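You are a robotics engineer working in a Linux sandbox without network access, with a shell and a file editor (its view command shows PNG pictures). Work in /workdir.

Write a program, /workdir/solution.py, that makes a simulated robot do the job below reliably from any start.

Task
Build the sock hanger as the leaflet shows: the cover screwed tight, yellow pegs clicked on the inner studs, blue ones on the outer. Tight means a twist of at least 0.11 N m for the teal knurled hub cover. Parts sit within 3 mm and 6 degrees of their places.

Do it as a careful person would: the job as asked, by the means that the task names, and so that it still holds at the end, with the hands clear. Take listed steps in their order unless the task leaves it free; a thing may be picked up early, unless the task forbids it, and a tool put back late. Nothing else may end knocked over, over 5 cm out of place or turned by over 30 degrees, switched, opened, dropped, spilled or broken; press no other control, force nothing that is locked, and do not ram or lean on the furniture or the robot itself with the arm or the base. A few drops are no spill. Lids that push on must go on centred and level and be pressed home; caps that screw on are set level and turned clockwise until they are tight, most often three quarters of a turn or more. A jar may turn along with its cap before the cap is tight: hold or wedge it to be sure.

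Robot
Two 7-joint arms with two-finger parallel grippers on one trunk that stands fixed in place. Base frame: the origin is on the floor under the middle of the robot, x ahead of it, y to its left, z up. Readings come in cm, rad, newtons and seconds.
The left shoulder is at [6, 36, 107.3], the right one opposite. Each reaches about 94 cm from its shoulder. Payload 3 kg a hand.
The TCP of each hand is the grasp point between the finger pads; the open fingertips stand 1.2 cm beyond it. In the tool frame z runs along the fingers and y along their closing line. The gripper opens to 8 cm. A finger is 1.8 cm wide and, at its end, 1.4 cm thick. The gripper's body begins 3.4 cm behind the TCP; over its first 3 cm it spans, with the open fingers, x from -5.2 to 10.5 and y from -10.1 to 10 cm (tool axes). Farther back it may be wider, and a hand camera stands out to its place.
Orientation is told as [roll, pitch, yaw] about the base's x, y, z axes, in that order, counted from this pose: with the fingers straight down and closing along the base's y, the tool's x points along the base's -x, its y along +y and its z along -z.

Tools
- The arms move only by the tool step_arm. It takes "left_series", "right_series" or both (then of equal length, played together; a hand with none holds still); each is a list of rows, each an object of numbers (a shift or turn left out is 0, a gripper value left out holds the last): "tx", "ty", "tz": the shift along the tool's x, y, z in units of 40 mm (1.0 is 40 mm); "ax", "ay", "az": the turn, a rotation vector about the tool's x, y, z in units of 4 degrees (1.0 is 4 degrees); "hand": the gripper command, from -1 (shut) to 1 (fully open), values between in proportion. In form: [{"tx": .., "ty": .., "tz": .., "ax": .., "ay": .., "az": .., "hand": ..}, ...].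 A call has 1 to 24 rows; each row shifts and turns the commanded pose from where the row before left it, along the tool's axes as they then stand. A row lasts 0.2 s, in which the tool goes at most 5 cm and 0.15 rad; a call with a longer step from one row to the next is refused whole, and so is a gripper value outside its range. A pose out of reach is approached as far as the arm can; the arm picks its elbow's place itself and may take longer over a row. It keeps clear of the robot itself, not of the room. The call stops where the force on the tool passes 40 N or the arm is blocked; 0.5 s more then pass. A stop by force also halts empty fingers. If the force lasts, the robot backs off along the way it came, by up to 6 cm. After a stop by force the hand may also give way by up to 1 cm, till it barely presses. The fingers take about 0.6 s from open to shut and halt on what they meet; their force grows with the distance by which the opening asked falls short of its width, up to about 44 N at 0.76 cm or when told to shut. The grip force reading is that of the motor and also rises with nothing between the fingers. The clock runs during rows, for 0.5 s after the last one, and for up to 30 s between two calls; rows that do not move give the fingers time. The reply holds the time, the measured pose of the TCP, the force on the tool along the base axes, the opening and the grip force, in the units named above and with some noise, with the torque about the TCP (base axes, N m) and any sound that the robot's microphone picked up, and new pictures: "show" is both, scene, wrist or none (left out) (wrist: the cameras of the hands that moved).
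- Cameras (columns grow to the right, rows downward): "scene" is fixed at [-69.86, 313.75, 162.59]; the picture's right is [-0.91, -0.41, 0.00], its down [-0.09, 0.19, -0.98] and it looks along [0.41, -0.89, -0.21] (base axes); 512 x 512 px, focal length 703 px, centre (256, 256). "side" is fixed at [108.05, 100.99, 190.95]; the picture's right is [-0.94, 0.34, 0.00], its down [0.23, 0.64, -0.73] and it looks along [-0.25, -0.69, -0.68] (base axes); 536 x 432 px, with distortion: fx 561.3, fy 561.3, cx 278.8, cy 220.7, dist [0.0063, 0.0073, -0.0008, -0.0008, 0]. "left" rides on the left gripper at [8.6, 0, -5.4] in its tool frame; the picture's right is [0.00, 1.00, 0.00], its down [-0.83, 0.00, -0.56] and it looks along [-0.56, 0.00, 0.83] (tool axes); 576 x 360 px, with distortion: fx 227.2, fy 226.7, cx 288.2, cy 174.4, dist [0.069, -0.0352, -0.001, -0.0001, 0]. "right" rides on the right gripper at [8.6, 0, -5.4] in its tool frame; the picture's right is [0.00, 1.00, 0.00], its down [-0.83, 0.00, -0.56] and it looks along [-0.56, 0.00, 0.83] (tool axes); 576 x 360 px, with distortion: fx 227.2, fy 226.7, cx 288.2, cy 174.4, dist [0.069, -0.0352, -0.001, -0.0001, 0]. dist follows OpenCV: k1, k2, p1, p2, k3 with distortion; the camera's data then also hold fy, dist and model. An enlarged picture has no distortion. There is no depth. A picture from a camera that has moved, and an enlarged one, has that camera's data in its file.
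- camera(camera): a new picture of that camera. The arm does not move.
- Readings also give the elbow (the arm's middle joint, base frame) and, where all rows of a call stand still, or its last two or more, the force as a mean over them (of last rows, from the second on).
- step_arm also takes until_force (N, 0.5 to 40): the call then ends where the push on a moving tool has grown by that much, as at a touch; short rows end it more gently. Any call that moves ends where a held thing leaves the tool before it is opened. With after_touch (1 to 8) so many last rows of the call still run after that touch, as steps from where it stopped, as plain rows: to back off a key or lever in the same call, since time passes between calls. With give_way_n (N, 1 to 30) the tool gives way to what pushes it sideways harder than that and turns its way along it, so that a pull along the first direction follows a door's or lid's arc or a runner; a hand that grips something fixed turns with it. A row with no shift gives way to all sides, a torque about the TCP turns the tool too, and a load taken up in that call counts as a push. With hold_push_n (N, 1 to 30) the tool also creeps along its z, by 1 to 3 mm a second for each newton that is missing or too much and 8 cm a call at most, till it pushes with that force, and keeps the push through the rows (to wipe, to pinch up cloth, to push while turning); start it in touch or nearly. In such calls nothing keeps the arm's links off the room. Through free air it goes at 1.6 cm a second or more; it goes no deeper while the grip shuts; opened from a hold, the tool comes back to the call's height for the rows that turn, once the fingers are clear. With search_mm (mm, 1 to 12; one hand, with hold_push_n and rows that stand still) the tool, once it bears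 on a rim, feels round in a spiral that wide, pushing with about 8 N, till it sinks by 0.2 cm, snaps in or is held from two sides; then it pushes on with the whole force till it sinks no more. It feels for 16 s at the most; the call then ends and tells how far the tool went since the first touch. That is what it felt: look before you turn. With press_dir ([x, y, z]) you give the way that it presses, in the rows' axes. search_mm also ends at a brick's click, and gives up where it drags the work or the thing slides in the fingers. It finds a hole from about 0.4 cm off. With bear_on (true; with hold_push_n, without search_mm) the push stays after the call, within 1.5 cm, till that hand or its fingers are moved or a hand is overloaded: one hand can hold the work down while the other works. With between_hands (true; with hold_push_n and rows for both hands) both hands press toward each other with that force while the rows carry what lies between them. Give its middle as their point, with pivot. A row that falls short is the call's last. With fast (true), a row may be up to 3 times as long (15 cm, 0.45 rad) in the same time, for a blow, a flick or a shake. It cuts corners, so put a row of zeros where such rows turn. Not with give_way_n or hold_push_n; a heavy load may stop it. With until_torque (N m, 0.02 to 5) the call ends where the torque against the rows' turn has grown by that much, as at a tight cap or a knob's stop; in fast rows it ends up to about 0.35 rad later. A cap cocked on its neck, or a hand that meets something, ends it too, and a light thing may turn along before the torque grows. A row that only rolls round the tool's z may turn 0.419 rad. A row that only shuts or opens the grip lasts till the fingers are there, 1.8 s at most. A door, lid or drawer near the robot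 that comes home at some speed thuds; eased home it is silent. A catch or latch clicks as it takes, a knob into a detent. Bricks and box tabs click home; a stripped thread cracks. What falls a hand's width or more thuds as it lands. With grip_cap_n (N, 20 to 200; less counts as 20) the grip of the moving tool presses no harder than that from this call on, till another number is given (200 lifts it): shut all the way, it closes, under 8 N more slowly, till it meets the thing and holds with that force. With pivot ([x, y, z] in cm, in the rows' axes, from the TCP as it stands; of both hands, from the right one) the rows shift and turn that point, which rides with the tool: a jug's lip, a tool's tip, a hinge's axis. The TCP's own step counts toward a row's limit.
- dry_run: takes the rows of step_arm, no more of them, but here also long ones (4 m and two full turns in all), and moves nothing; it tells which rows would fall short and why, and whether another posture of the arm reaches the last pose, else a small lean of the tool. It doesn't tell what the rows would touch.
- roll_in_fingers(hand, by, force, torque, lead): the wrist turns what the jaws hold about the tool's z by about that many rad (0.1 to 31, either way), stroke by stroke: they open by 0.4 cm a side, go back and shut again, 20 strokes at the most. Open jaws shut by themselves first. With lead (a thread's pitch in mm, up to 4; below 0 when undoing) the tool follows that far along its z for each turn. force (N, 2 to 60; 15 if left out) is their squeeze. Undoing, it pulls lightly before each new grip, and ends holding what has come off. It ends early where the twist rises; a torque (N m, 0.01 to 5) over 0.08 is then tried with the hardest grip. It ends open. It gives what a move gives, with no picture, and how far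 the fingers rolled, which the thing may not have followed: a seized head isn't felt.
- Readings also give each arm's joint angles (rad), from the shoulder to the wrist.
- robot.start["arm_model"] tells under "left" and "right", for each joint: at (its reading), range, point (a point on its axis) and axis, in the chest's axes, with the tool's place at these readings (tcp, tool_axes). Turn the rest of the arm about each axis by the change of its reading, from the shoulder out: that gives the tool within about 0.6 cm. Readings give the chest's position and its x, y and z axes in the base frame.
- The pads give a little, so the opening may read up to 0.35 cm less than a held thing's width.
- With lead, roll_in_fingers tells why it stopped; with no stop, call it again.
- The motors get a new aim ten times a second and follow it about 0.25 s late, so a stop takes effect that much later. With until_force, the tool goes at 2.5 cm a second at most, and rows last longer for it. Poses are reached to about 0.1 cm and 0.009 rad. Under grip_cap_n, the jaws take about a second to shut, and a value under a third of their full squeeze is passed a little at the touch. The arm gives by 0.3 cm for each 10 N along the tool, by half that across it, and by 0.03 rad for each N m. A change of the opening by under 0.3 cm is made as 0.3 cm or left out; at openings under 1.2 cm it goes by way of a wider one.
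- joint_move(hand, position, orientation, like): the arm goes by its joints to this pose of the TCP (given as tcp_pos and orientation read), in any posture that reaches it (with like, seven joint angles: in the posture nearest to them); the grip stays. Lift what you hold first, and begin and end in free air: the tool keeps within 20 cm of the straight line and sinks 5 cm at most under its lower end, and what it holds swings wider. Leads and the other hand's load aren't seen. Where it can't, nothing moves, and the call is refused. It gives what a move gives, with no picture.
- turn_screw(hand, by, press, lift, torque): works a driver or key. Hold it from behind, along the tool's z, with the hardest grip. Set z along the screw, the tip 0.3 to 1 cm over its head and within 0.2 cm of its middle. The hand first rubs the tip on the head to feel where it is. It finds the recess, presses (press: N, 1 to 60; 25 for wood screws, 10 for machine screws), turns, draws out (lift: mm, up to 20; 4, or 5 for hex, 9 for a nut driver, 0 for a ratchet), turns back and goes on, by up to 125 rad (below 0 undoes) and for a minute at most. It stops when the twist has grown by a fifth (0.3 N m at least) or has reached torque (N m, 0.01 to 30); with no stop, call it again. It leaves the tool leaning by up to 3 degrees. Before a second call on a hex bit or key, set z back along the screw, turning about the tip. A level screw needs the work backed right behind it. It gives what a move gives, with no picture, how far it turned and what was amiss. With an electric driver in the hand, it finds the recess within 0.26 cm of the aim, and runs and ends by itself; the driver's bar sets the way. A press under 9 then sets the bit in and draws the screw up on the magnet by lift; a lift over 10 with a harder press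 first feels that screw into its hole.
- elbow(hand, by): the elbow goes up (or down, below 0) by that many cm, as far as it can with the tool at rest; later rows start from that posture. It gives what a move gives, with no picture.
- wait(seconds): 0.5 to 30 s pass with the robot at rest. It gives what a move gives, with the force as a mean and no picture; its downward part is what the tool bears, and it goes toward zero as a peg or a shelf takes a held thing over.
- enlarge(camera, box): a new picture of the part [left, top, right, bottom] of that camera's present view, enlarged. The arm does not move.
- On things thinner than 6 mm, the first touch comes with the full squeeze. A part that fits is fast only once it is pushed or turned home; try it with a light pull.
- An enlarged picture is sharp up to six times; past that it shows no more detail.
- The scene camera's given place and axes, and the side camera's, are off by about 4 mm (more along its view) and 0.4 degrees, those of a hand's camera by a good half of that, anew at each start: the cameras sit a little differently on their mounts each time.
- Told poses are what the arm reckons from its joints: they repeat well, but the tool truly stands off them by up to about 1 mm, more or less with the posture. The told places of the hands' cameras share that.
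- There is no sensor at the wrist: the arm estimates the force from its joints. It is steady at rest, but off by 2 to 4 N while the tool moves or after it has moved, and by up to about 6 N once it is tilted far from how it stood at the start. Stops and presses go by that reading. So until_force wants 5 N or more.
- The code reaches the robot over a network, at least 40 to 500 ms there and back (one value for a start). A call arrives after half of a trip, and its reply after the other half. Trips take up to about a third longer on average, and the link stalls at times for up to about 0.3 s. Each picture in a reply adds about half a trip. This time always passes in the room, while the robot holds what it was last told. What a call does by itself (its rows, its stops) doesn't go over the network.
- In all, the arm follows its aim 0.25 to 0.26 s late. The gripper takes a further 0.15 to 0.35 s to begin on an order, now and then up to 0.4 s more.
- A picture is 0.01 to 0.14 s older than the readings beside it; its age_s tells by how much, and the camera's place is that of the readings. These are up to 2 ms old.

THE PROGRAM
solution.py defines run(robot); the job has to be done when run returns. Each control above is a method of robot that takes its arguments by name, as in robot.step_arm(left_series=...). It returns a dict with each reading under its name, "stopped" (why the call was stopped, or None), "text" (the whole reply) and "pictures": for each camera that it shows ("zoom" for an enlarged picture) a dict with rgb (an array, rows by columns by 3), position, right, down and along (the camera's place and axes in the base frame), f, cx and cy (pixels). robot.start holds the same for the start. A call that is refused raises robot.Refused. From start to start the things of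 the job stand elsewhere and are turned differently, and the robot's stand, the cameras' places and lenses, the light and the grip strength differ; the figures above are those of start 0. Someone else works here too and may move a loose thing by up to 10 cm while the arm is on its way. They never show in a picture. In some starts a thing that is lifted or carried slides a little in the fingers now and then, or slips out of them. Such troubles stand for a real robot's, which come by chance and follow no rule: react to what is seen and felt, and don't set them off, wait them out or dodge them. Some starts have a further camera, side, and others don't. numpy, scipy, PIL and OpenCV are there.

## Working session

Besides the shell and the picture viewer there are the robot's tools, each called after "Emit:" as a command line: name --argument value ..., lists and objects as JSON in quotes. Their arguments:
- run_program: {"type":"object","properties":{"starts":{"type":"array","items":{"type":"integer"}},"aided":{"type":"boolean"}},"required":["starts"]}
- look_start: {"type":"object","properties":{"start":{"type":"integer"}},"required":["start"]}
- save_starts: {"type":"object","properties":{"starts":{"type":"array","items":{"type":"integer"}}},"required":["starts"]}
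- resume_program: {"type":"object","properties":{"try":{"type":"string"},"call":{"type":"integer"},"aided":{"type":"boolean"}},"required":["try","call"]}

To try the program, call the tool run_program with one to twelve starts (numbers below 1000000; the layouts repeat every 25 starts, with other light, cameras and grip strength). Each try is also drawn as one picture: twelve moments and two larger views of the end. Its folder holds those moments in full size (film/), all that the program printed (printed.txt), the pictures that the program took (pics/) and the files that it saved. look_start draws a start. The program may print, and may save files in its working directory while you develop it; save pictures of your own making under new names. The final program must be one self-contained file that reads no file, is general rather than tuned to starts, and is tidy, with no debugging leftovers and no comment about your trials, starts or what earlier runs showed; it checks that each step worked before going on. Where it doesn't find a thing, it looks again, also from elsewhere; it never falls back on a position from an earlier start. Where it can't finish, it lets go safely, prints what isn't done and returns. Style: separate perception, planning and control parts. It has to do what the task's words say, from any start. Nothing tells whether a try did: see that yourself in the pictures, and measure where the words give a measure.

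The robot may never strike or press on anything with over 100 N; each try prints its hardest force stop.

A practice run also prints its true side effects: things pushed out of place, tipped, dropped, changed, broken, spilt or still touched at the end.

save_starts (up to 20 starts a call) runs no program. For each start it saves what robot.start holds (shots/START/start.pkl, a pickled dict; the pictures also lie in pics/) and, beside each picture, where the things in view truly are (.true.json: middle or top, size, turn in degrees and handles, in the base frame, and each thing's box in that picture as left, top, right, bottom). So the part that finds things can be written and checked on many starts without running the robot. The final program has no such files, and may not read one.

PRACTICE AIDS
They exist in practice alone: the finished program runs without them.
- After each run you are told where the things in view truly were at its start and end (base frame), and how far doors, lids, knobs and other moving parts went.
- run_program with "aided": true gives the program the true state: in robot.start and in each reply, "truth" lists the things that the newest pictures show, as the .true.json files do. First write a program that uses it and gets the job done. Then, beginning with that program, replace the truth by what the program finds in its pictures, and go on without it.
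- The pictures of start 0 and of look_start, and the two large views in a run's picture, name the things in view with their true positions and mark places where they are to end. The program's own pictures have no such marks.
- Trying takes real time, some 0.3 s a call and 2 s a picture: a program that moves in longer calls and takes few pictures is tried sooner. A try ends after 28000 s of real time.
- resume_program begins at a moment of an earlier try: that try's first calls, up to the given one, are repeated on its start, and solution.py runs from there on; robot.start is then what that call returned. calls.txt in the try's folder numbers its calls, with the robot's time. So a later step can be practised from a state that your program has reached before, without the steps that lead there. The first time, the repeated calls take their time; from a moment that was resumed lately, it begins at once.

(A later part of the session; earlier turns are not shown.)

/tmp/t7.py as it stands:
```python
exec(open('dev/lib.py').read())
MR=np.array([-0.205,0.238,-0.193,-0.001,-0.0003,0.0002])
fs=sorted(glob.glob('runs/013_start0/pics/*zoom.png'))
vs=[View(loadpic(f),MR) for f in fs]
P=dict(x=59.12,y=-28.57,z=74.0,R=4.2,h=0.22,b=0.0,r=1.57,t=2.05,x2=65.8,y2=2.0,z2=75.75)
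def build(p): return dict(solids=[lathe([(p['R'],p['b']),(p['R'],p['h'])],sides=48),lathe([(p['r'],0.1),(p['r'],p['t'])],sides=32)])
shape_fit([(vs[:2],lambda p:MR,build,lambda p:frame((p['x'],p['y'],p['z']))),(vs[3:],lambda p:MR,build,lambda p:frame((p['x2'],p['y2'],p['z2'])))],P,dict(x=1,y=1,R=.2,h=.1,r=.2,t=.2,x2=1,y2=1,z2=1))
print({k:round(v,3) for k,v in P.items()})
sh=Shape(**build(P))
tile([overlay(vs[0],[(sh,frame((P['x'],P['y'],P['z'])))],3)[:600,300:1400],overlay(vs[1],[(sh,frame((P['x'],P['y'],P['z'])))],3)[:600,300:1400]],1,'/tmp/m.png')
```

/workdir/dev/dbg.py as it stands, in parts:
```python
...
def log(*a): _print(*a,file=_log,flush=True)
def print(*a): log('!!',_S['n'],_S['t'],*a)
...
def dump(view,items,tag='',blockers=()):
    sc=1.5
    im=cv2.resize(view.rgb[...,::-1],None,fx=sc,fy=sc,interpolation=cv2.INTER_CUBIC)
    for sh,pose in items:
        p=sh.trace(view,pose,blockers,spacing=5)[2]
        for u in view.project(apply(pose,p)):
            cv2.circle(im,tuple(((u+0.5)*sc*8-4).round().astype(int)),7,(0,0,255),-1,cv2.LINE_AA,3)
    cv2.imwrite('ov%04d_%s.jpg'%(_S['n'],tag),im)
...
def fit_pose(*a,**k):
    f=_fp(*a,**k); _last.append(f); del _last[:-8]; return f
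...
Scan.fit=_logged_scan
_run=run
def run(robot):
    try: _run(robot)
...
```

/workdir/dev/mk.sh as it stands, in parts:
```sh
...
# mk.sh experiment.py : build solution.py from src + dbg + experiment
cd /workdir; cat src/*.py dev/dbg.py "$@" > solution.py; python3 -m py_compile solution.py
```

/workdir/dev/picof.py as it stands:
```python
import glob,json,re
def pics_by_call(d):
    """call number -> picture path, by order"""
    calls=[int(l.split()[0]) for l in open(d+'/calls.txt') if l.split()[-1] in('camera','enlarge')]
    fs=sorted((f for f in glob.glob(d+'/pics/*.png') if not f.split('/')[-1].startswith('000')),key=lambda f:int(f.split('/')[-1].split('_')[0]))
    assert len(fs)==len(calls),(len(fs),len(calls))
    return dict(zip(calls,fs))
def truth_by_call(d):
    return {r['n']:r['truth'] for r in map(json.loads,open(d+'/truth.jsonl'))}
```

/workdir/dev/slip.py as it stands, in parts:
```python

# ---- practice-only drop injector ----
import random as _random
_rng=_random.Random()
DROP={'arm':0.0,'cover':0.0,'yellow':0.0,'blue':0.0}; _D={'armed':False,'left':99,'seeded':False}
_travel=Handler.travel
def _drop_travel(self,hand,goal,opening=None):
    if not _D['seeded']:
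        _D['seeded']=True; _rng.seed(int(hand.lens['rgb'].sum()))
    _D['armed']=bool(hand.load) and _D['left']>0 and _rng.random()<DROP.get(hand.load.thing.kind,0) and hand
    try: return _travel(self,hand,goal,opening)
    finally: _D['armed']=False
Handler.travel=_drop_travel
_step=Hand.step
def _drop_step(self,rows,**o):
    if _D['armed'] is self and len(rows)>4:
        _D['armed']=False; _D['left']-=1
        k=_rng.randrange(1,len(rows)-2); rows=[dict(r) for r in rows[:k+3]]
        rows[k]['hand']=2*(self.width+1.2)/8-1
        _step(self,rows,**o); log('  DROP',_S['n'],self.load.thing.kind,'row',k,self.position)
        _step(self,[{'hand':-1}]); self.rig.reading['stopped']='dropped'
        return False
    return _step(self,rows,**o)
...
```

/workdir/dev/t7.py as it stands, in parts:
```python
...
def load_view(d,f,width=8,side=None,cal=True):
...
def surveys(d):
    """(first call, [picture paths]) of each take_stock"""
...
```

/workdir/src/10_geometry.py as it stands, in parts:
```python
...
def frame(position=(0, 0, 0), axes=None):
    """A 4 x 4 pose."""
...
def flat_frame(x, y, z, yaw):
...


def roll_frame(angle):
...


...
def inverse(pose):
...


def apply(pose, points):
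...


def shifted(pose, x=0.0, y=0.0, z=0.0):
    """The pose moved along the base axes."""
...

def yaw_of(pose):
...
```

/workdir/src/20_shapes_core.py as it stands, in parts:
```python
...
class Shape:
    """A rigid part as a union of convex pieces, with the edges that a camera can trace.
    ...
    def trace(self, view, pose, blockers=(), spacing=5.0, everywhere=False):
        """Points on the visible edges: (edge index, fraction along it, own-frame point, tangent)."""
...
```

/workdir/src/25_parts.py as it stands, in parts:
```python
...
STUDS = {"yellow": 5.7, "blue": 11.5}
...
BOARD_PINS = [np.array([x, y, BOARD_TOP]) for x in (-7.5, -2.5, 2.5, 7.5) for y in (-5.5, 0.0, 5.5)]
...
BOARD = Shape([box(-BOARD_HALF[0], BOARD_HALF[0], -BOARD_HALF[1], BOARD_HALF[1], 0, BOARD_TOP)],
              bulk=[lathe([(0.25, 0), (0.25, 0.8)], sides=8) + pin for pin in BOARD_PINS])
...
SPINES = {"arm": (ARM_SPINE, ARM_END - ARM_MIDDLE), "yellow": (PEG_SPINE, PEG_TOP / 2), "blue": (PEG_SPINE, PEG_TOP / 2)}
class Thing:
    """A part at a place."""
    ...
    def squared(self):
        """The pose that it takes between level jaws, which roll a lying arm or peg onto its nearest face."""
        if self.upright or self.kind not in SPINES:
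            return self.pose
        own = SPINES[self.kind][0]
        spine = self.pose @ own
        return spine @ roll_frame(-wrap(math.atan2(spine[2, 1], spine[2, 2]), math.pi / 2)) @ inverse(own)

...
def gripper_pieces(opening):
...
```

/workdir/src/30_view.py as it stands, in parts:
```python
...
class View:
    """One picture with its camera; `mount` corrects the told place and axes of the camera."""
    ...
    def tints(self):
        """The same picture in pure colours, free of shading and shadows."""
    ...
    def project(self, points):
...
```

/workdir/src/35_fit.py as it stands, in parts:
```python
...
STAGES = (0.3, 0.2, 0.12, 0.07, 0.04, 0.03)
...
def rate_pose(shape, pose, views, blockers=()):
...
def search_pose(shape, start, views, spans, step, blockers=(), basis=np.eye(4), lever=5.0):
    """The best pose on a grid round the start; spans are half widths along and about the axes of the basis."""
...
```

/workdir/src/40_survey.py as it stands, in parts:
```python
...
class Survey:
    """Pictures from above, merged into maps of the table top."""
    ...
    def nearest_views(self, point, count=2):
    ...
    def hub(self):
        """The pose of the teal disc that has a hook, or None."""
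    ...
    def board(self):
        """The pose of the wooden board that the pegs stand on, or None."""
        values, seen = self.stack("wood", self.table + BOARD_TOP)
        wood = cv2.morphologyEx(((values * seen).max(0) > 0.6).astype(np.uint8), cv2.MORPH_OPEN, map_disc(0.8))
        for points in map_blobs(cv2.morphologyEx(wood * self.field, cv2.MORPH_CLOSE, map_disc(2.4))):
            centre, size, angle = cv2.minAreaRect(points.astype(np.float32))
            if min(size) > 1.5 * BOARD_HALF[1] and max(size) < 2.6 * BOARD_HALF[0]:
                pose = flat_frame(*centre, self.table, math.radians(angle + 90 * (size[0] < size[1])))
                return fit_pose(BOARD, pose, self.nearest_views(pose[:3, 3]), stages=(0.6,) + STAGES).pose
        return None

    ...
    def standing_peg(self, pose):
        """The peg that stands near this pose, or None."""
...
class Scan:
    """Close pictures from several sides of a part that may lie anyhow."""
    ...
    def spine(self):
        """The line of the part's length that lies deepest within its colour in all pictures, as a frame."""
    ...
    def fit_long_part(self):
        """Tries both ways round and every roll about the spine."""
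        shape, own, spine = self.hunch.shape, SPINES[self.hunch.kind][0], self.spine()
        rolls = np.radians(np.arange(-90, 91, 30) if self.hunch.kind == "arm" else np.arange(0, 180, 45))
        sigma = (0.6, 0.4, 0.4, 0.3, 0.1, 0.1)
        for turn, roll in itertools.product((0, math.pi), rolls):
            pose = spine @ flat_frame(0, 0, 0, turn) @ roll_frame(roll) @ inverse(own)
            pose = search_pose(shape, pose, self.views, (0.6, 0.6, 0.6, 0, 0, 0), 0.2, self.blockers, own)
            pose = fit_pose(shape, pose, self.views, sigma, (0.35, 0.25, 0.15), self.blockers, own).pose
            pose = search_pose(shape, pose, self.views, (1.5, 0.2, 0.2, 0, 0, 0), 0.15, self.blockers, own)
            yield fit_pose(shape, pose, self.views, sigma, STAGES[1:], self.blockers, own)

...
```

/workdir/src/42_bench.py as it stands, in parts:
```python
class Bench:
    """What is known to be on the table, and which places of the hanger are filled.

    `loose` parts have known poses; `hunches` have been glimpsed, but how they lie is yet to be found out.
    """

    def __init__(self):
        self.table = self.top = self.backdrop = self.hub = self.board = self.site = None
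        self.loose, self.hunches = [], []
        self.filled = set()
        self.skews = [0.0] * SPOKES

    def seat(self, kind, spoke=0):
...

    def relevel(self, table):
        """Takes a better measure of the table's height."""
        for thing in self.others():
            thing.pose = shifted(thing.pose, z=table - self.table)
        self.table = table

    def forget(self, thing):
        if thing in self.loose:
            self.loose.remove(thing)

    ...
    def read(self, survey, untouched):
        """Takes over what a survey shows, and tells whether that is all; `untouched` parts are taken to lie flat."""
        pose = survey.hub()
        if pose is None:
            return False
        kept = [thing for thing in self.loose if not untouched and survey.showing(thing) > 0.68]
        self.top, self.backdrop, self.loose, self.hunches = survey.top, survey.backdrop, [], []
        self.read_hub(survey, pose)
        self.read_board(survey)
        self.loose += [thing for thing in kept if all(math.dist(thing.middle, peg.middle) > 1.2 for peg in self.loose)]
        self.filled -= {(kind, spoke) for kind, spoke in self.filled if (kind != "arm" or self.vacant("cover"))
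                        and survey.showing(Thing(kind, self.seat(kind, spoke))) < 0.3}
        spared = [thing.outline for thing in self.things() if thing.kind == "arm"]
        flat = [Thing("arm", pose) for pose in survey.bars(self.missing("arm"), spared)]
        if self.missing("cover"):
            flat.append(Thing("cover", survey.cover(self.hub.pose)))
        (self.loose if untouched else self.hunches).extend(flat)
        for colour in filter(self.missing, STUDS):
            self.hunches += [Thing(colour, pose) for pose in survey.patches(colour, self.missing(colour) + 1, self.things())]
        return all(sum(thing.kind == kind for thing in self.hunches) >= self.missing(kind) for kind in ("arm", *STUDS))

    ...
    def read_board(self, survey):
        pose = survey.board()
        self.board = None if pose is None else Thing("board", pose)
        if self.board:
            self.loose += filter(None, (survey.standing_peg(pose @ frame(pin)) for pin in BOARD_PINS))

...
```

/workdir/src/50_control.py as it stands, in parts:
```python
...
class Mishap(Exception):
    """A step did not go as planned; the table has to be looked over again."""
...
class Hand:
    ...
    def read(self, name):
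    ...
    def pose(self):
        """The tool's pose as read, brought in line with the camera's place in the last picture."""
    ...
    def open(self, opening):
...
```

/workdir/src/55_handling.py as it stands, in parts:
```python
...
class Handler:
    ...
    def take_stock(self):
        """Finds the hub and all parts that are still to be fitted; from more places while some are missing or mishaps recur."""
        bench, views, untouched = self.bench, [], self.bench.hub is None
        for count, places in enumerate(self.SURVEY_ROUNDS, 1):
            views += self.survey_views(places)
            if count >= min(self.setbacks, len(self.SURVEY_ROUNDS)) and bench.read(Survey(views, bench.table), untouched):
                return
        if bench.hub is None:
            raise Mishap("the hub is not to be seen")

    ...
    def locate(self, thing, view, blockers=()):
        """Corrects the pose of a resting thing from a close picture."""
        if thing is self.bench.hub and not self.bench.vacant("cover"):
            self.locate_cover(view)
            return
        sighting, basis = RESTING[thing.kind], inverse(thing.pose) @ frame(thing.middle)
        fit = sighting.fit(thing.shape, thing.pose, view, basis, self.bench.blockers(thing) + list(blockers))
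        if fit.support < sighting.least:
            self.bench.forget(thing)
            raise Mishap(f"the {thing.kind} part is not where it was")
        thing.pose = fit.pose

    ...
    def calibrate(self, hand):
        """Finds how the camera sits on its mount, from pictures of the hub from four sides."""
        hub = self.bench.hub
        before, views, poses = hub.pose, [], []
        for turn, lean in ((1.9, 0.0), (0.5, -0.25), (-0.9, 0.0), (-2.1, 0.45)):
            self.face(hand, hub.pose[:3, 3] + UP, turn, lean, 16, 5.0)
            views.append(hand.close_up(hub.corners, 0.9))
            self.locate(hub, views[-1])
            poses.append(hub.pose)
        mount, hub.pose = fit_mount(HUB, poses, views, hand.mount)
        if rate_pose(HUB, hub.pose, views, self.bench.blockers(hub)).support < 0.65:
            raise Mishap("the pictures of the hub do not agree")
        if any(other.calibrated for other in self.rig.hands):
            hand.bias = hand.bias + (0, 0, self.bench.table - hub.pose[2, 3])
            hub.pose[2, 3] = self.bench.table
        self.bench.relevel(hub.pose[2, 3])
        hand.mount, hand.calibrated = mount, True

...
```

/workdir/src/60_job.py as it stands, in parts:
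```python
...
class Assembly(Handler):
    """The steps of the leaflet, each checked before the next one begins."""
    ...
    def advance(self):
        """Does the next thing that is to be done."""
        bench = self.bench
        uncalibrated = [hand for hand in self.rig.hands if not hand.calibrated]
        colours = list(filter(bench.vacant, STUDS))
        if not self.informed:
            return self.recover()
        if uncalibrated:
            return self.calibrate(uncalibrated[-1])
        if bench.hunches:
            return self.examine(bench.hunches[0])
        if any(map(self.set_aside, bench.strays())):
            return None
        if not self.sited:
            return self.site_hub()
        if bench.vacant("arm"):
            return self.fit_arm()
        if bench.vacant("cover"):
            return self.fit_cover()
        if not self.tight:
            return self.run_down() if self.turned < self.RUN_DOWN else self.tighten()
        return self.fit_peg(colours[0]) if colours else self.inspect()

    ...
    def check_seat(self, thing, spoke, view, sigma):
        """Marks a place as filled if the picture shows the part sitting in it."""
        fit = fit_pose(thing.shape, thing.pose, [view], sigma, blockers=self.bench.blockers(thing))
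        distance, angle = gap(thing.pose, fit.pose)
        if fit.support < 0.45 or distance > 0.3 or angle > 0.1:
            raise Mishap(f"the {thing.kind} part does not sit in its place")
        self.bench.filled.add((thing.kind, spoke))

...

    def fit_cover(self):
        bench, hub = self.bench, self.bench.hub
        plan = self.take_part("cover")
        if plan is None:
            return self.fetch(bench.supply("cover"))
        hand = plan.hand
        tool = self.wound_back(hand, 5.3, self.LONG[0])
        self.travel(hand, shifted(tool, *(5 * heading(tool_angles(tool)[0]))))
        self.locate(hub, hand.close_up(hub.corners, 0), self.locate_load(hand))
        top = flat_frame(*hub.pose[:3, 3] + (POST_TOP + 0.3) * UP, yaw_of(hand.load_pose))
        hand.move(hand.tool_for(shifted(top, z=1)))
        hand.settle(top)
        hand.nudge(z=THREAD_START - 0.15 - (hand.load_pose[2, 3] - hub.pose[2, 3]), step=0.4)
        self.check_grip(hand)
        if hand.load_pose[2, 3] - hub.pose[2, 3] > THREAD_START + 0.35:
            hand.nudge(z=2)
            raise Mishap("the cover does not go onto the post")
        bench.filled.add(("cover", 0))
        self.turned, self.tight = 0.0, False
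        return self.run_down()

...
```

View /tmp/m.png

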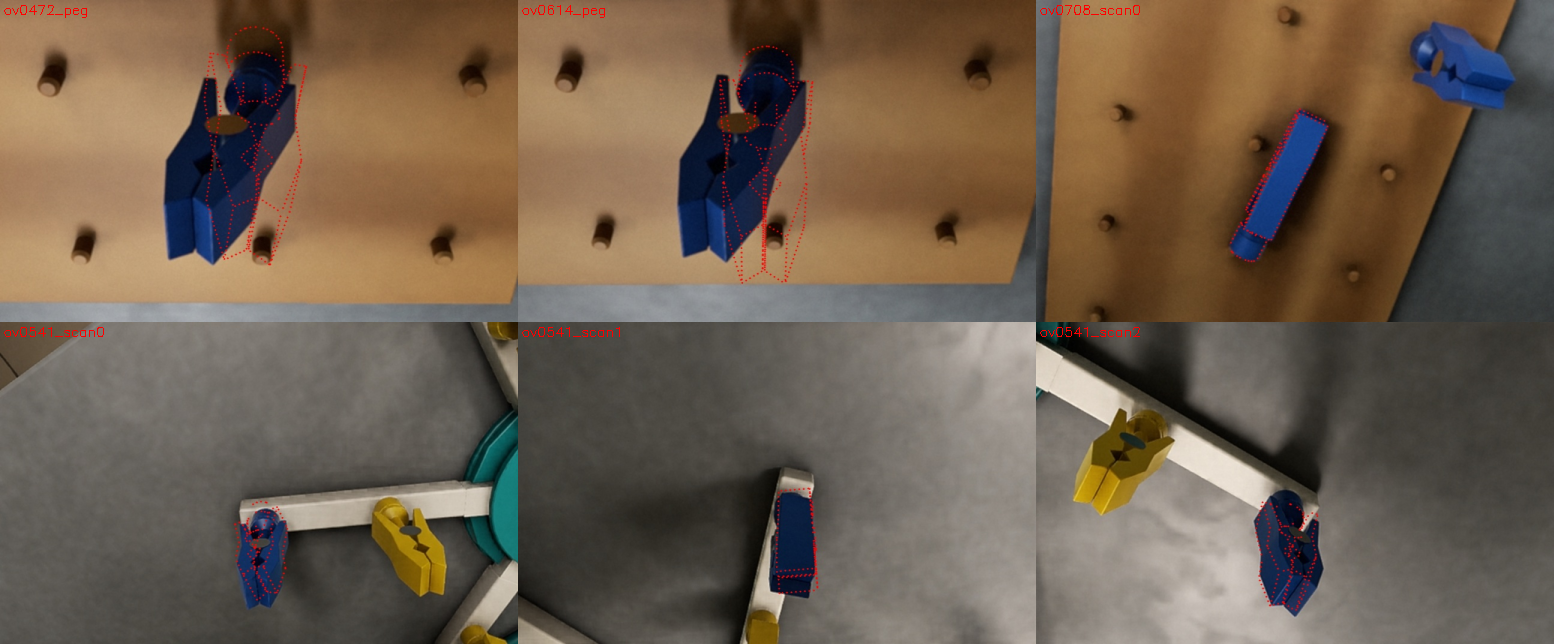

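```bash
cd /workdir && cat > dev/t12.py <<'EOF'
"""offline Scan test on scan*.pkl: python3 dev/t12.py files..."""
import sys,glob,pickle,time,types
src=''.join(open(f).read() for f in sorted(glob.glob('/workdir/src/*.py')))
S=types.ModuleType('S'); exec(compile(src,'S','exec'),S.__dict__)
import numpy as np, cv2, math
np.set_printoptions(precision=2,suppress=True,linewidth=200)
def load(f):
    d=pickle.load(open(f,'rb')); views=[]
    for v in d['views']:
        p=np.array(v['pose']); rgb=cv2.imdecode(np.frombuffer(v['rgb'],np.uint8),1)
        view=S.View(dict(rgb=rgb,position=p[:3,3],right=p[:3,0],down=p[:3,1],along=p[:3,2],f=v['f'],cx=v['c'][0],cy=v['c'][1]))
        view.tool=np.array(v['tool']); view.blockers=[(S.Shape(screens=S.gripper_pieces(8.0)),view.tool)]; views.append(view)
    return S.Scan(views,S.Thing(*d['hunch']),[S.Thing(*k) for k in d['known']],d['table'])
def desc(t): return f"{t.kind} mid{t.middle} up{t.pose[2,:3]} yaw {math.degrees(S.yaw_of(t.pose)):.0f}"
def draw(sc,pose,out):
    ims=[]
    for v in sc.views:
        im=v.rgb[...,::-1].copy()
        for u in v.project(S.apply(pose,sc.hunch.shape.trace(v,pose,sc.blockers,spacing=4)[2])): cv2.circle(im,tuple(u.round().astype(int)),1,(0,0,255),-1)
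        ims.append(im)
    cv2.imwrite(out,np.hstack(ims))
if __name__=='__main__':
    verbose='-v' in sys.argv
    for f in [a for a in sys.argv[1:] if a!='-v']:
        sc=load(f); t=time.time()
        if verbose and sc.hunch.kind!='cover':
            sp=sc.spine(); print('  spine',sp[:3,3],sp[:3,0])
            for fit in sc.fit_long_part(): print('    ',round(fit.support,2),fit.count,desc(S.Thing(sc.hunch.kind,fit.pose)))
        fit=sc.fit(); print(f.split('/')[-2],f.split('/')[-1],round(fit.support,2),fit.count,desc(S.Thing(sc.hunch.kind,fit.pose)),f'{time.time()-t:.1f}s',flush=True)
EOF
python3 dev/t12.py -v runs/023_start404/scan0541.pkl runs/023_start404/scan0572.pkl; grep -h SCAN runs/023_*/log.txt | cut -c1-150
```

```text
  spine [ 63.19 -10.12  77.87] [ 0.  0. -1.]
     0.31 575 blue mid[ 62.85 -10.23  78.25] up[ 0.04 -0.03 -1.  ] yaw 86
     0.31 564 blue mid[ 63.09 -10.46  78.12] up[ 0.02  0.02 -1.  ] yaw 42
     0.27 479 blue mid[ 62.97 -10.17  77.48] up[-0.02  0.01 -1.  ] yaw -1
     0.27 527 blue mid[ 62.95 -10.36  77.92] up[ 0.02 -0.01 -1.  ] yaw -40
     0.37 564 blue mid[ 62.8  -10.37  78.04] up[0.01 0.   1.  ] yaw -97
     0.25 550 blue mid[ 63.   -10.46  77.89] up[-0.07 -0.05  1.  ] yaw -45
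     0.24 509 blue mid[ 63.05 -10.37  78.19] up[ 0.   -0.02  1.  ] yaw 4
     0.35 591 blue mid[ 63.14 -10.42  78.2 ] up[ 0.01 -0.    1.  ] yaw 51
023_start404 scan0541.pkl 0.37 564 blue mid[ 62.8  -10.37  78.04] up[0.01 0.   1.  ] yaw -97 7.6s
  spine [ 63.48 -10.27  78.17] [ 0.  0. -1.]
     0.3 506 blue mid[ 62.97 -10.28  78.16] up[ 0.02 -0.   -1.  ] yaw 83
     0.28 480 blue mid[ 63.19 -10.35  78.27] up[ 0.03  0.05 -1.  ] yaw 54
     0.31 496 blue mid[ 62.95 -10.57  78.18] up[-0.01  0.05 -1.  ] yaw -2
     0.3 458 blue mid[ 63.1  -10.22  77.78] up[-0.01 -0.03 -1.  ] yaw -35
     0.38 528 blue mid[ 62.86 -10.29  78.34] up[-0.01  0.02  1.  ] yaw -95
     0.3 491 blue mid[ 62.68 -10.37  77.86] up[0.03 0.02 1.  ] yaw -45
     0.23 416 blue mid[ 63.04 -10.59  77.03] up[-0.    0.02  1.  ] yaw 1
     0.41 481 blue mid[ 63.19 -10.44  78.09] up[ 0.01 -0.01  1.  ] yaw 51
023_start404 scan0572.pkl 0.41 481 blue mid[ 63.19 -10.44  78.09] up[ 0.01 -0.01  1.  ] yaw 51 7.2s
  SCAN 104 s=0.87 n=727 a[76.3 10.8 -9. ] -> a[76.4 10.7 -9.1] low -0.03
  SCAN 85 s=0.81 n=723 a[ 66.4  29.9 -84.8] -> a[ 66.5  29.9 -84.8] low 0.06
  SCAN 93 s=0.85 n=640 b[ 74.2 -16.7   0. ] -> b[ 74.5 -16.9 -90.2] low 0.77
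  SCAN 127 s=0.86 n=816 a[ 66.8  22.5 -84.7] -> a[ 66.9  22.5 -84.7] low 0.04
  SCAN 541 s=0.87 n=614 b[73.3 -3.3  0. ] -> b[ 73.4  -3.7 -73.3] low 1.36
  SCAN 66 s=0.85 n=736 a[ 60.3  15.9 -86.6] -> a[ 60.4  15.7 -86.9] low 0.04
  SCAN 406 s=0.83 n=617 b[ 68.6 -13.5   0. ] -> b[ 68.7 -13.7 -79.1] low -0.04
  SCAN 701 s=0.67 n=541 b[ 69.8 -19.4   0. ] -> b[ 70.  -19.4 149. ](z74.9 up[ 1.   -0.   -0.07]) low -0.07
  SCAN 708 s=0.63 n=667 b[ 80.3 -30.6   0. ] -> b[ 80.1 -30.6  93.5](z75.7 up[ 1.    0.02 -0.06]) low 0.76
  SCAN 101 s=0.88 n=728 a[ 61.6  12.9 155. ] -> a[ 61.5  13.  156.2] low -0.02
  SCAN 152 s=0.89 n=731 a[ 76.7  11.  -51.1] -> a[ 76.7  10.9 -51.1] low -0.02
  SCAN 189 s=0.84 n=786 a[ 76.7   2.5 -30.7] -> a[ 76.7   2.5 -30.4] low -0.03
  SCAN 208 s=0.90 n=726 a[ 85.4  33.7 -76. ] -> a[ 85.4  33.7 -75.7] low -0.03
  SCAN 541 s=0.37 n=564 b[ 62.9 -10.1   0. ] -> b[ 62.8 -10.4 -96.6] low 0.88
  SCAN 572 s=0.41 n=481 b[ 62.9 -10.3   0. ] -> b[ 63.2 -10.4  50.6] low 0.93
  SCAN 615 s=0.88 n=621 b[ 62.9 -10.3   0. ] -> b[ 63.  -10.4  66.1] low 1.34
  SCAN 93 s=0.75 n=720 a[ 76.4  28.5 -90.5] -> a[ 76.4  28.4 -90.4] low 0.03
  SCAN 431 s=0.84 n=812 y[83.6 -9.9  0. ] -> y[ 83.8 -10.   68.4](z74.7 up[ 0.01  1.   -0.01]) low -0.03
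  SCAN 578 s=0.86 n=601 b[ 75.6 -18.7   0. ] -> b[ 75.7 -18.8 -21.2] low 0.82
```

```bash
cd /workdir && python3 - <<'EOF'
p='src/40_survey.py'; s=open(p).read()
old=s[s.index("        rolls = np.radians(np.arange(-90"):s.index("    def fit_cover(self)")]
new='''        rolls = np.radians(np.arange(-90, 91 if self.hunch.kind == "arm" else 90, 30))
        sigma = (0.6, 0.4, 0.4, 0.3, 0.1, 0.1)
        for turn, roll in itertools.product((0, math.pi), rolls):
            pose = spine @ flat_frame(0, 0, 0, turn) @ roll_frame(roll) @ inverse(own)
            pose = search_pose(shape, pose, self.views, (1.0, 0.6, 0.6, 0, 0, 0), 0.2, self.blockers, own)
            pose = fit_pose(shape, pose, self.views, sigma, (0.35, 0.25, 0.15), self.blockers, own).pose
            pose = search_pose(shape, pose, self.views, (1.5, 0.15, 0.15, 0.15, 0, 0), 0.15, self.blockers, own, lever=1)
            yield fit_pose(shape, pose, self.views, sigma, STAGES[1:], self.blockers, own)

'''
s=s.replace(old,new)
open(p,'w').write(s)
p='src/25_parts.py'; s=open(p).read()
s=s.replace('''        if self.upright or self.kind not in SPINES:
            return self.pose
''','''        if self.upright or self.kind not in SPINES or self.kind in STUDS and abs(self.pose[2, 2]) > 0.7:
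            return self.pose
''')
open(p,'w').write(s)
p='src/42_bench.py'; s=open(p).read()
s=s.replace("self.loose, self.hunches = [], []\n        self.filled","self.loose, self.hunches, self.doubts = [], [], []\n        self.filled")
s=s.replace('''    `loose` parts have known poses; `hunches` have been glimpsed, but how they lie is yet to be found out.
''','''    `loose` parts have known poses; `hunches` have been glimpsed, but how they lie is yet to be found out;
    `doubts` are places where a close look did not bear out what had been seen from above.
''')
s=s.replace("math.dist(thing.middle, peg.middle) > 1.2 for peg in self.loose)]","thing.kind != peg.kind or math.dist(thing.middle, peg.middle) > 2 for peg in self.loose)]")
s=s.replace('''            self.loose += filter(None, (survey.standing_peg(pose @ frame(pin)) for pin in BOARD_PINS))''','''            pegs = filter(None, (survey.standing_peg(pose @ frame(pin)) for pin in BOARD_PINS))
            self.loose += [peg for peg in pegs if all(math.dist(peg.middle, place) > 2 for place in self.doubts)]''')
open(p,'w').write(s)
p='src/55_handling.py'; s=open(p).read()
s=s.replace('''            self.bench.forget(thing)
            raise Mishap(f"the {thing.kind} part is not where it was")''','''            self.bench.forget(thing)
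            self.bench.doubts.append(thing.middle)
            raise Mishap(f"the {thing.kind} part is not where it was")''')
open(p,'w').write(s)
p='src/60_job.py'; s=open(p).read()
s=s.replace("if fit.support < 0.45 or distance > 0.3 or angle > 0.1:","if fit.support < 0.45 or distance > (0.6 if thing.kind in STUDS else 0.3) or angle > 0.1:")
open(p,'w').write(s)
EOF
sed -n 1,40p dev/t7.py; python3 dev/t12.py runs/023_start404/scan*.pkl runs/023_start402/scan0[47]*.pkl  runs/023_start405/scan*.pkl
```

```text
exec(open('/workdir/dev/lib.py').read()); sys.path.insert(0,'/workdir/dev')
from picof import *
import time,re
def mounts(d):
    m={'left':np.zeros(6),'right':np.zeros(6)}; b={'left':np.zeros(3),'right':np.zeros(3)}
    for l in open(d+'/log.txt'):
        if 'MOUNT' in l:
            s=l.split()[1]; m[s]=np.array(eval(l[l.index('['):l.index(']')+1]))/[1,1,1,100,100,100]; b[s]=np.array(l.split('bias [')[1].split(']')[0].split(),float)
    return m,b
def load_view(d,f,width=8,side=None,cal=True):
    m,b=mounts(d); side=side or f.split('_')[-1][:-4]
    p=loadpic(f); p['position']=p['position']+b[side]*cal
    v=View(p,m[side]*cal); v.tool=v.told@inverse(CAMERA_IN_TOOL); v.blockers=[(Shape(screens=gripper_pieces(width)),v.tool)]; return v
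def surveys(d):
    """(first call, [picture paths]) of each take_stock"""
    p=pics_by_call(d); out=[]; L=open(d+'/log.txt').read().split('\n')
    for i,l in enumerate(L):
        if l.startswith('> take_stock'):
            n=int(l.split()[2]); end=next((int(x.split()[2]) for x in L[i+1:] if x.startswith('> ')),9999)
            ks=[k for k in p if n<k<=end and not p[k].endswith('zoom.png')][:4]
            if len(ks)==4: out.append((ks,[p[k] for k in ks]))
    return out
if __name__=='__main__':
  for d in sorted(glob.glob('runs/022_*'))+sorted(glob.glob('runs/021_*')):
    tr=truth_by_call(d)
    for j,(ks,fs) in enumerate(surveys(d)[:7]):
        views=[load_view(d,f,cal=j>0) for f in fs]; t0=time.time()
        s=Survey(views,74.03 if j else None); b=Bench(); b.table=74.03 if j else None
        ok=b.read(s); T=[t for k in ks for t in tr[k]]
        h=next(t for t in T if 'hanger hub' in t['name']); c=next((t for t in T if 'cover' in t['name']),None)
        yaw=math.radians(h['yaw']+60); hc=np.array(h['centre'][:2])-4.55*heading(yaw+math.pi/6)
        if not ok: print(d,ks[0],'NO HUB'); continue
        print(d[5:],ks[0],'hub err',(b.hub.pose[:2,3]-hc).round(2),round(math.degrees(wrap(yaw_of(b.hub.pose)-yaw)),1),round(b.table,2),'cover err',c and (b.loose[0].pose[:2,3]-c['centre'][:2]).round(1),c and c['tilt'],round(time.time()-t0,1))
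023_start404 scan0541.pkl 0.8 593 blue mid[ 62.99 -10.41  78.49] up[-0.04  0.01  1.  ] yaw -114 5.1s
023_start404 scan0572.pkl 0.82 536 blue mid[ 62.98 -10.41  78.53] up[-0.04  0.    1.  ] yaw -115 4.8s
023_start404 scan0615.pkl 0.84 620 blue mid[ 63.   -10.41  78.53] up[-0.04  0.01  1.  ] yaw -114 5.3s
023_start402 scan0406.pkl 0.83 616 blue mid[ 68.7  -13.67  77.19] up[-0.    0.01  1.  ] yaw -79 4.7s
023_start402 scan0701.pkl 0.69 536 blue mid[ 70.01 -19.44  74.9 ] up[-1.    0.   -0.07] yaw -30 4.2s
023_start402 scan0708.pkl 0.65 655 blue mid[ 80.12 -30.56  75.74] up[-1.   -0.02 -0.07] yaw -89 3.4s
023_start405 scan0093.pkl 0.77 716 arm mid[76.4  28.45 75.2 ] up[-0.    0.02  1.  ] yaw -90 2.6s
023_start405 scan0431.pkl 0.86 823 yellow mid[ 83.82 -10.    74.68] up[ 0.01  1.   -0.01] yaw 68 5.4s
023_start405 scan0578.pkl 0.86 601 blue mid[ 75.71 -18.81  78.07] up[-0. -0.  1.] yaw -21 4.2s
```

```bash
cd /workdir && head -20 dev/lib.py; cat > dev/t13.py <<'EOF'
import sys; sys.argv=sys.argv[:1]+sys.argv[1:]
src=open('/workdir/dev/t7.py').read().split("if __name__")[0]; exec(src)
for d in sorted(glob.glob('runs/023_*')):
    tr=truth_by_call(d)
    for j,(ks,fs) in enumerate(surveys(d)):
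        if j==0: continue
        views=[load_view(d,f) for f in fs]
        s=Survey(views,74.02); p=s.board()
        T=[t for k in ks for t in tr[k] if 'board' in t['name'] or 'stand' in t['name'] or 'rack' in t['name']]
        print(d[5:],ks[0],p[:2,3].round(2),round(math.degrees(yaw_of(p)),1),T[:1] and (T[0]['centre'],T[0]['yaw']),round(rate_pose(BOARD,p,s.nearest_views(p[:3,3])).support,2))
        if d.endswith('400') and j==1:
            ims=[]
            for v in s.nearest_views(p[:3,3]):
                im=cv2.resize(v.rgb[...,::-1],None,fx=2,fy=2)
                for u in v.project(apply(p,BOARD.trace(v,p,spacing=3)[2])): cv2.circle(im,tuple(((u+.5)*2).astype(int)),1,(0,0,255),-1)
                c=(v.project(p[:3,3])*2).astype(int); ims.append(cv2.getRectSubPix(im,(600,600),tuple(map(float,c))))
            cv2.imwrite('/tmp/m.png',np.hstack(ims))
EOF
python3 dev/t13.py
```

```text
import math, json, glob, sys, pickle
import cv2
import numpy as np
from scipy.spatial import ConvexHull
from scipy.spatial.transform import Rotation
np.set_printoptions(precision=3,suppress=True,linewidth=160)
for f in sorted(glob.glob("/workdir/src/*.py")):
    exec(compile(open(f).read(),f,'exec'))
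def loadpic(path):
    d=json.load(open(path.replace('.png','.json')))
    d={k:(np.array(v) if isinstance(v,list) else v) for k,v in d.items()}
    d['rgb']=cv2.imread(path)[...,::-1].copy()
    return d
def overlay(view,items,sc=2,blockers=()):
    im=cv2.resize(view.rgb[...,::-1],None,fx=sc,fy=sc,interpolation=cv2.INTER_CUBIC)
    for sh,pose in items:
        e,t,p,tg=sh.trace(view,pose,blockers,spacing=4)
        for u in view.project(apply(pose,p)):
            cv2.circle(im,tuple(((u+0.5)*sc*8-4).round().astype(int)),6,(0,0,255),-1,cv2.LINE_AA,3)
    return im
023_start400 90 [ 78.77 -31.  ] 118.1 [] 0.67
023_start400 287 [ 79.13 -31.68] 118.2 [] 0.87
023_start400 473 [ 79.02 -31.61] 118.1 [] 0.94
023_start401 71 [ 79.86 -19.39] 89.8 [] 0.75
023_start401 100 [ 79.85 -19.4 ] 89.8 [] 0.81
023_start401 527 [ 79.84 -19.44] 89.8 [] 0.86
023_start401 636 [ 79.77 -19.49] 89.9 [] 0.88
023_start402 52 [ 79.14 -31.97] 89.7 [] 0.82
023_start402 392 [ 79.04 -31.89] 90.0 [] 0.93
023_start402 462 [ 79.02 -31.83] 89.9 [] 0.92
023_start402 475 [ 79.02 -31.85] 89.9 [] 0.89
023_start402 500 [ 79.02 -31.83] 89.9 [] 0.92
023_start402 539 [ 79.02 -31.81] 89.9 [] 0.94
023_start402 578 [ 79.03 -31.79] 89.9 [] 0.92
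023_start402 617 [ 79.05 -31.81] 89.8 [] 0.95
023_start402 661 [ 78.98 -31.69] 89.9 [] 0.99
023_start402 798 [ 79.11 -31.75] 90.0 [] 0.98
023_start403 87 [ 79.51 -22.28] 69.5 [] 0.84
023_start403 137 [ 79.52 -22.27] 69.5 [] 0.85
023_start403 162 [ 79.52 -22.26] 69.5 [] 0.86
023_start403 194 [ 79.51 -22.26] 69.5 [] 0.84
023_start403 571 [ 79.34 -22.41] 69.5 [] 0.94
023_start404 526 [ 81.85 -28.08] 81.1 [] 0.85
023_start404 544 [ 81.86 -28.09] 81.1 [] 0.86
023_start404 575 [ 81.85 -28.06] 81.1 [] 0.84
023_start404 618 [ 81.85 -28.09] 81.1 [] 0.83
023_start405 79 [ 79.65 -22.04] 128.5 [] 0.91
023_start405 417 [ 79.61 -21.98] 128.4 [] 0.94
023_start405 564 [ 79.56 -21.98] 128.5 [] 0.99
023_start405 657 [ 79.55 -21.96] 128.5 [] 1.0
```

View /tmp/m.png

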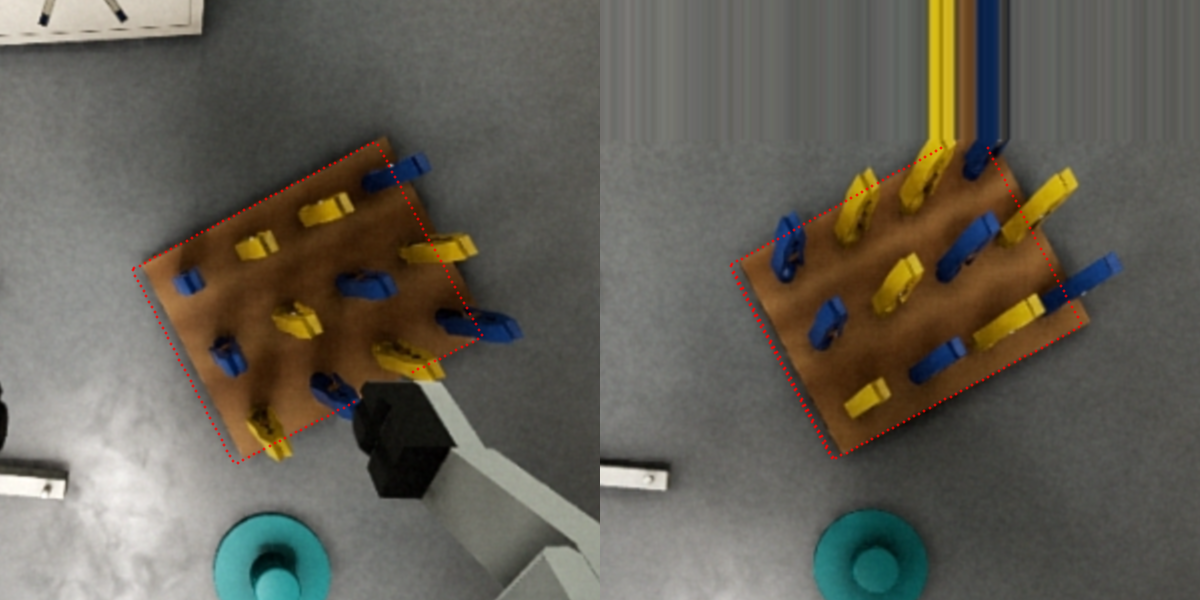

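```bash
cd /workdir && python3 - <<'EOF'
p='src/40_survey.py'; s=open(p).read()
s=s.replace("return fit_pose(BOARD, pose, self.nearest_views(pose[:3, 3]), stages=(0.6,) + STAGES).pose","return fit_pose(BOARD, pose, [view.tints() for view in self.nearest_views(pose[:3, 3])], stages=(0.6,) + STAGES).pose")
open(p,'w').write(s)
EOF
python3 dev/t13.py | awk '{print $1,$2,$3,$4,$5,$6,$7}' | paste - - 
```

```text
023_start400 90 [ 79.05 -31.64] 117.8 []	023_start400 287 [ 79.05 -31.66] 118.0 []
023_start400 473 [ 78.96 -31.62] 117.8 []	023_start401 71 [ 79.81 -19.42] 89.7 []
023_start401 100 [ 79.77 -19.43] 89.8 []	023_start401 527 [ 79.81 -19.53] 89.7 []
023_start401 636 [ 79.74 -19.52] 89.9 []	023_start402 52 [ 78.99 -31.91] 89.7 []
023_start402 392 [ 78.86 -31.83] 89.8 []	023_start402 462 [ 78.84 -31.73] 89.6 []
023_start402 475 [ 78.85 -31.75] 89.6 []	023_start402 500 [ 78.84 -31.77] 89.5 []
023_start402 539 [ 78.83 -31.72] 89.6 []	023_start402 578 [ 78.86 -31.72] 89.7 []
023_start402 617 [ 78.85 -31.73] 89.7 []	023_start402 661 [ 78.77 -31.59] 89.2 []
023_start402 798 [ 78.91 -31.63] 89.8 []	023_start403 87 [ 79.45 -22.28] 69.4 []
023_start403 137 [ 79.46 -22.29] 69.4 []	023_start403 162 [ 79.46 -22.28] 69.4 []
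023_start403 194 [ 79.45 -22.28] 69.4 []	023_start403 571 [ 79.21 -22.46] 69.3 []
023_start404 526 [ 81.72 -28.08] 80.9 []	023_start404 544 [ 81.77 -28.09] 80.8 []
023_start404 575 [ 81.75 -28.05] 80.8 []	023_start404 618 [ 81.76 -28.1 ] 80.8
023_start405 79 [ 79.64 -22.16] 127.8 []	023_start405 417 [ 79.55 -22.13] 127.8 []
023_start405 564 [ 79.35 -22.05] 128.4 []	023_start405 657 [ 79.34 -22.07] 128.6 []
```

```bash
cd /workdir && python3 - <<'EOF'
p='src/40_survey.py'; s=open(p).read()
s=s.replace("""                return fit_pose(BOARD, pose, [view.tints() for view in self.nearest_views(pose[:3, 3])], stages=(0.6,) + STAGES).pose""",
"""                views = self.nearest_views(pose[:3, 3])
                pose = fit_pose(BOARD, pose, [view.tints() for view in views], stages=(0.6,) + STAGES).pose
                return fit_pose(BOARD, pose, views, stages=STAGES[1:]).pose""")
open(p,'w').write(s)
p='src/42_bench.py'; s=open(p).read()
a=s.index("    def relevel"); b=s.index("    def forget")
s=s[:a]+s[b:]
open(p,'w').write(s)
p='src/55_handling.py'; s=open(p).read()
s=s.replace("        self.bench.relevel(hub.pose[2, 3])\n        hand.mount, hand.calibrated = mount, True","        self.bench.table, hand.mount, hand.calibrated = hub.pose[2, 3], mount, True")
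s=s.replace("            hub.pose[2, 3] = self.bench.table\n","            hub.pose = shifted(hub.pose, z=self.bench.table - hub.pose[2, 3])\n")
s=s.replace("        before, views, poses = hub.pose, [], []\n","        views, poses = [], []\n")
s=s.replace("bench, views, untouched = self.bench, [], self.bench.hub is None","bench, views, untouched = self.bench, [], not any(hand.last_grip for hand in self.rig.hands)")
open(p,'w').write(s)
p='src/60_job.py'; s=open(p).read()
s=s.replace("""        if uncalibrated:
            return self.calibrate(uncalibrated[-1])
""","""        if uncalibrated:
            self.informed = len(uncalibrated) > 1
            return self.calibrate(uncalibrated[-1])
""")
open(p,'w').write(s)
p='dev/dbg.py'; s=open(p).read()
s=s.replace("_run=run\n",'''def _pack(v):
    return dict(rgb=cv2.imencode('.png',v.rgb)[1].tobytes(),pose=v.pose.tolist(),f=v.focal.tolist(),c=(v.centre+0.5).tolist(),dist=None if v.dist is None else v.dist.tolist(),tool=v.tool.tolist())
def _state(b):
    L=lambda ts:[(t.kind,t.pose.tolist()) for t in ts]
    return dict(table=b.table,hub=b.hub and b.hub.pose.tolist(),board=b.board and b.board.pose.tolist(),site=None if b.site is None else b.site.tolist(),loose=L(b.loose),hunches=L(b.hunches),filled=sorted(b.filled),skews=list(b.skews),doubts=[list(d) for d in b.doubts],
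                top=None if b.top is None else b.top.tolist(),backdrop=None if b.backdrop is None else cv2.imencode('.png',np.uint8(b.backdrop*8))[1].tobytes())
def _save(name,d):
    import pickle
    with open(f"{name}{_S['n']:04d}.pkl",'wb') as o: pickle.dump(d,o)
_read=Bench.read
def _logged_read(self,survey,untouched):
    _save('survey',dict(views=[_pack(v) for v in survey.views],bench=_state(self),untouched=untouched))
    r=_read(self,survey,untouched); log('  READ',len(survey.views),r); return r
Bench.read=_logged_read
_fetch=Assembly.fetch
def _logged_fetch(self,things):
    _save('bench',_state(self.bench)); return _fetch(self,things)
Assembly.fetch=_logged_fetch
_run=run
''',1)
open(p,'w').write(s)
EOF
python3 dev/t13.py | awk '{print $1,$2,$3,$4,$5,$6}' | paste - - - ; cat > dev/e12.py <<'EOF'
DROP.update(arm=0.12,cover=0.3,yellow=0.3,blue=0.3); _D['left']=5
EOF
dev/mk.sh dev/slip.py dev/e12.py
```

```text
023_start400 90 [ 79.12 -31.65] 118.1	023_start400 287 [ 79.13 -31.68] 118.2	023_start400 473 [ 79.02 -31.61] 118.1
023_start401 71 [ 79.86 -19.39] 89.8	023_start401 100 [ 79.85 -19.4 ]	023_start401 527 [ 79.84 -19.44] 89.8
023_start401 636 [ 79.77 -19.49] 89.9	023_start402 52 [ 79.13 -31.97] 89.7	023_start402 392 [ 79.04 -31.89] 90.0
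023_start402 462 [ 79.02 -31.83] 89.9	023_start402 475 [ 79.02 -31.85] 89.9	023_start402 500 [ 79.02 -31.83] 89.9
023_start402 539 [ 79.02 -31.81] 89.9	023_start402 578 [ 79.03 -31.79] 89.9	023_start402 617 [ 79.05 -31.81] 89.8
023_start402 661 [ 78.98 -31.69] 89.9	023_start402 798 [ 79.11 -31.75] 90.0	023_start403 87 [ 79.51 -22.28] 69.5
023_start403 137 [ 79.52 -22.27] 69.5	023_start403 162 [ 79.52 -22.26] 69.5	023_start403 194 [ 79.51 -22.26] 69.5
023_start403 571 [ 79.34 -22.41] 69.5	023_start404 526 [ 81.85 -28.08] 81.1	023_start404 544 [ 81.86 -28.09] 81.1
023_start404 575 [ 81.85 -28.06] 81.1	023_start404 618 [ 81.85 -28.09] 81.1	023_start405 79 [ 79.65 -22.04] 128.5
023_start405 417 [ 79.61 -21.98] 128.4	023_start405 564 [ 79.56 -21.98] 128.5	023_start405 657 [ 79.55 -21.96] 128.5
```

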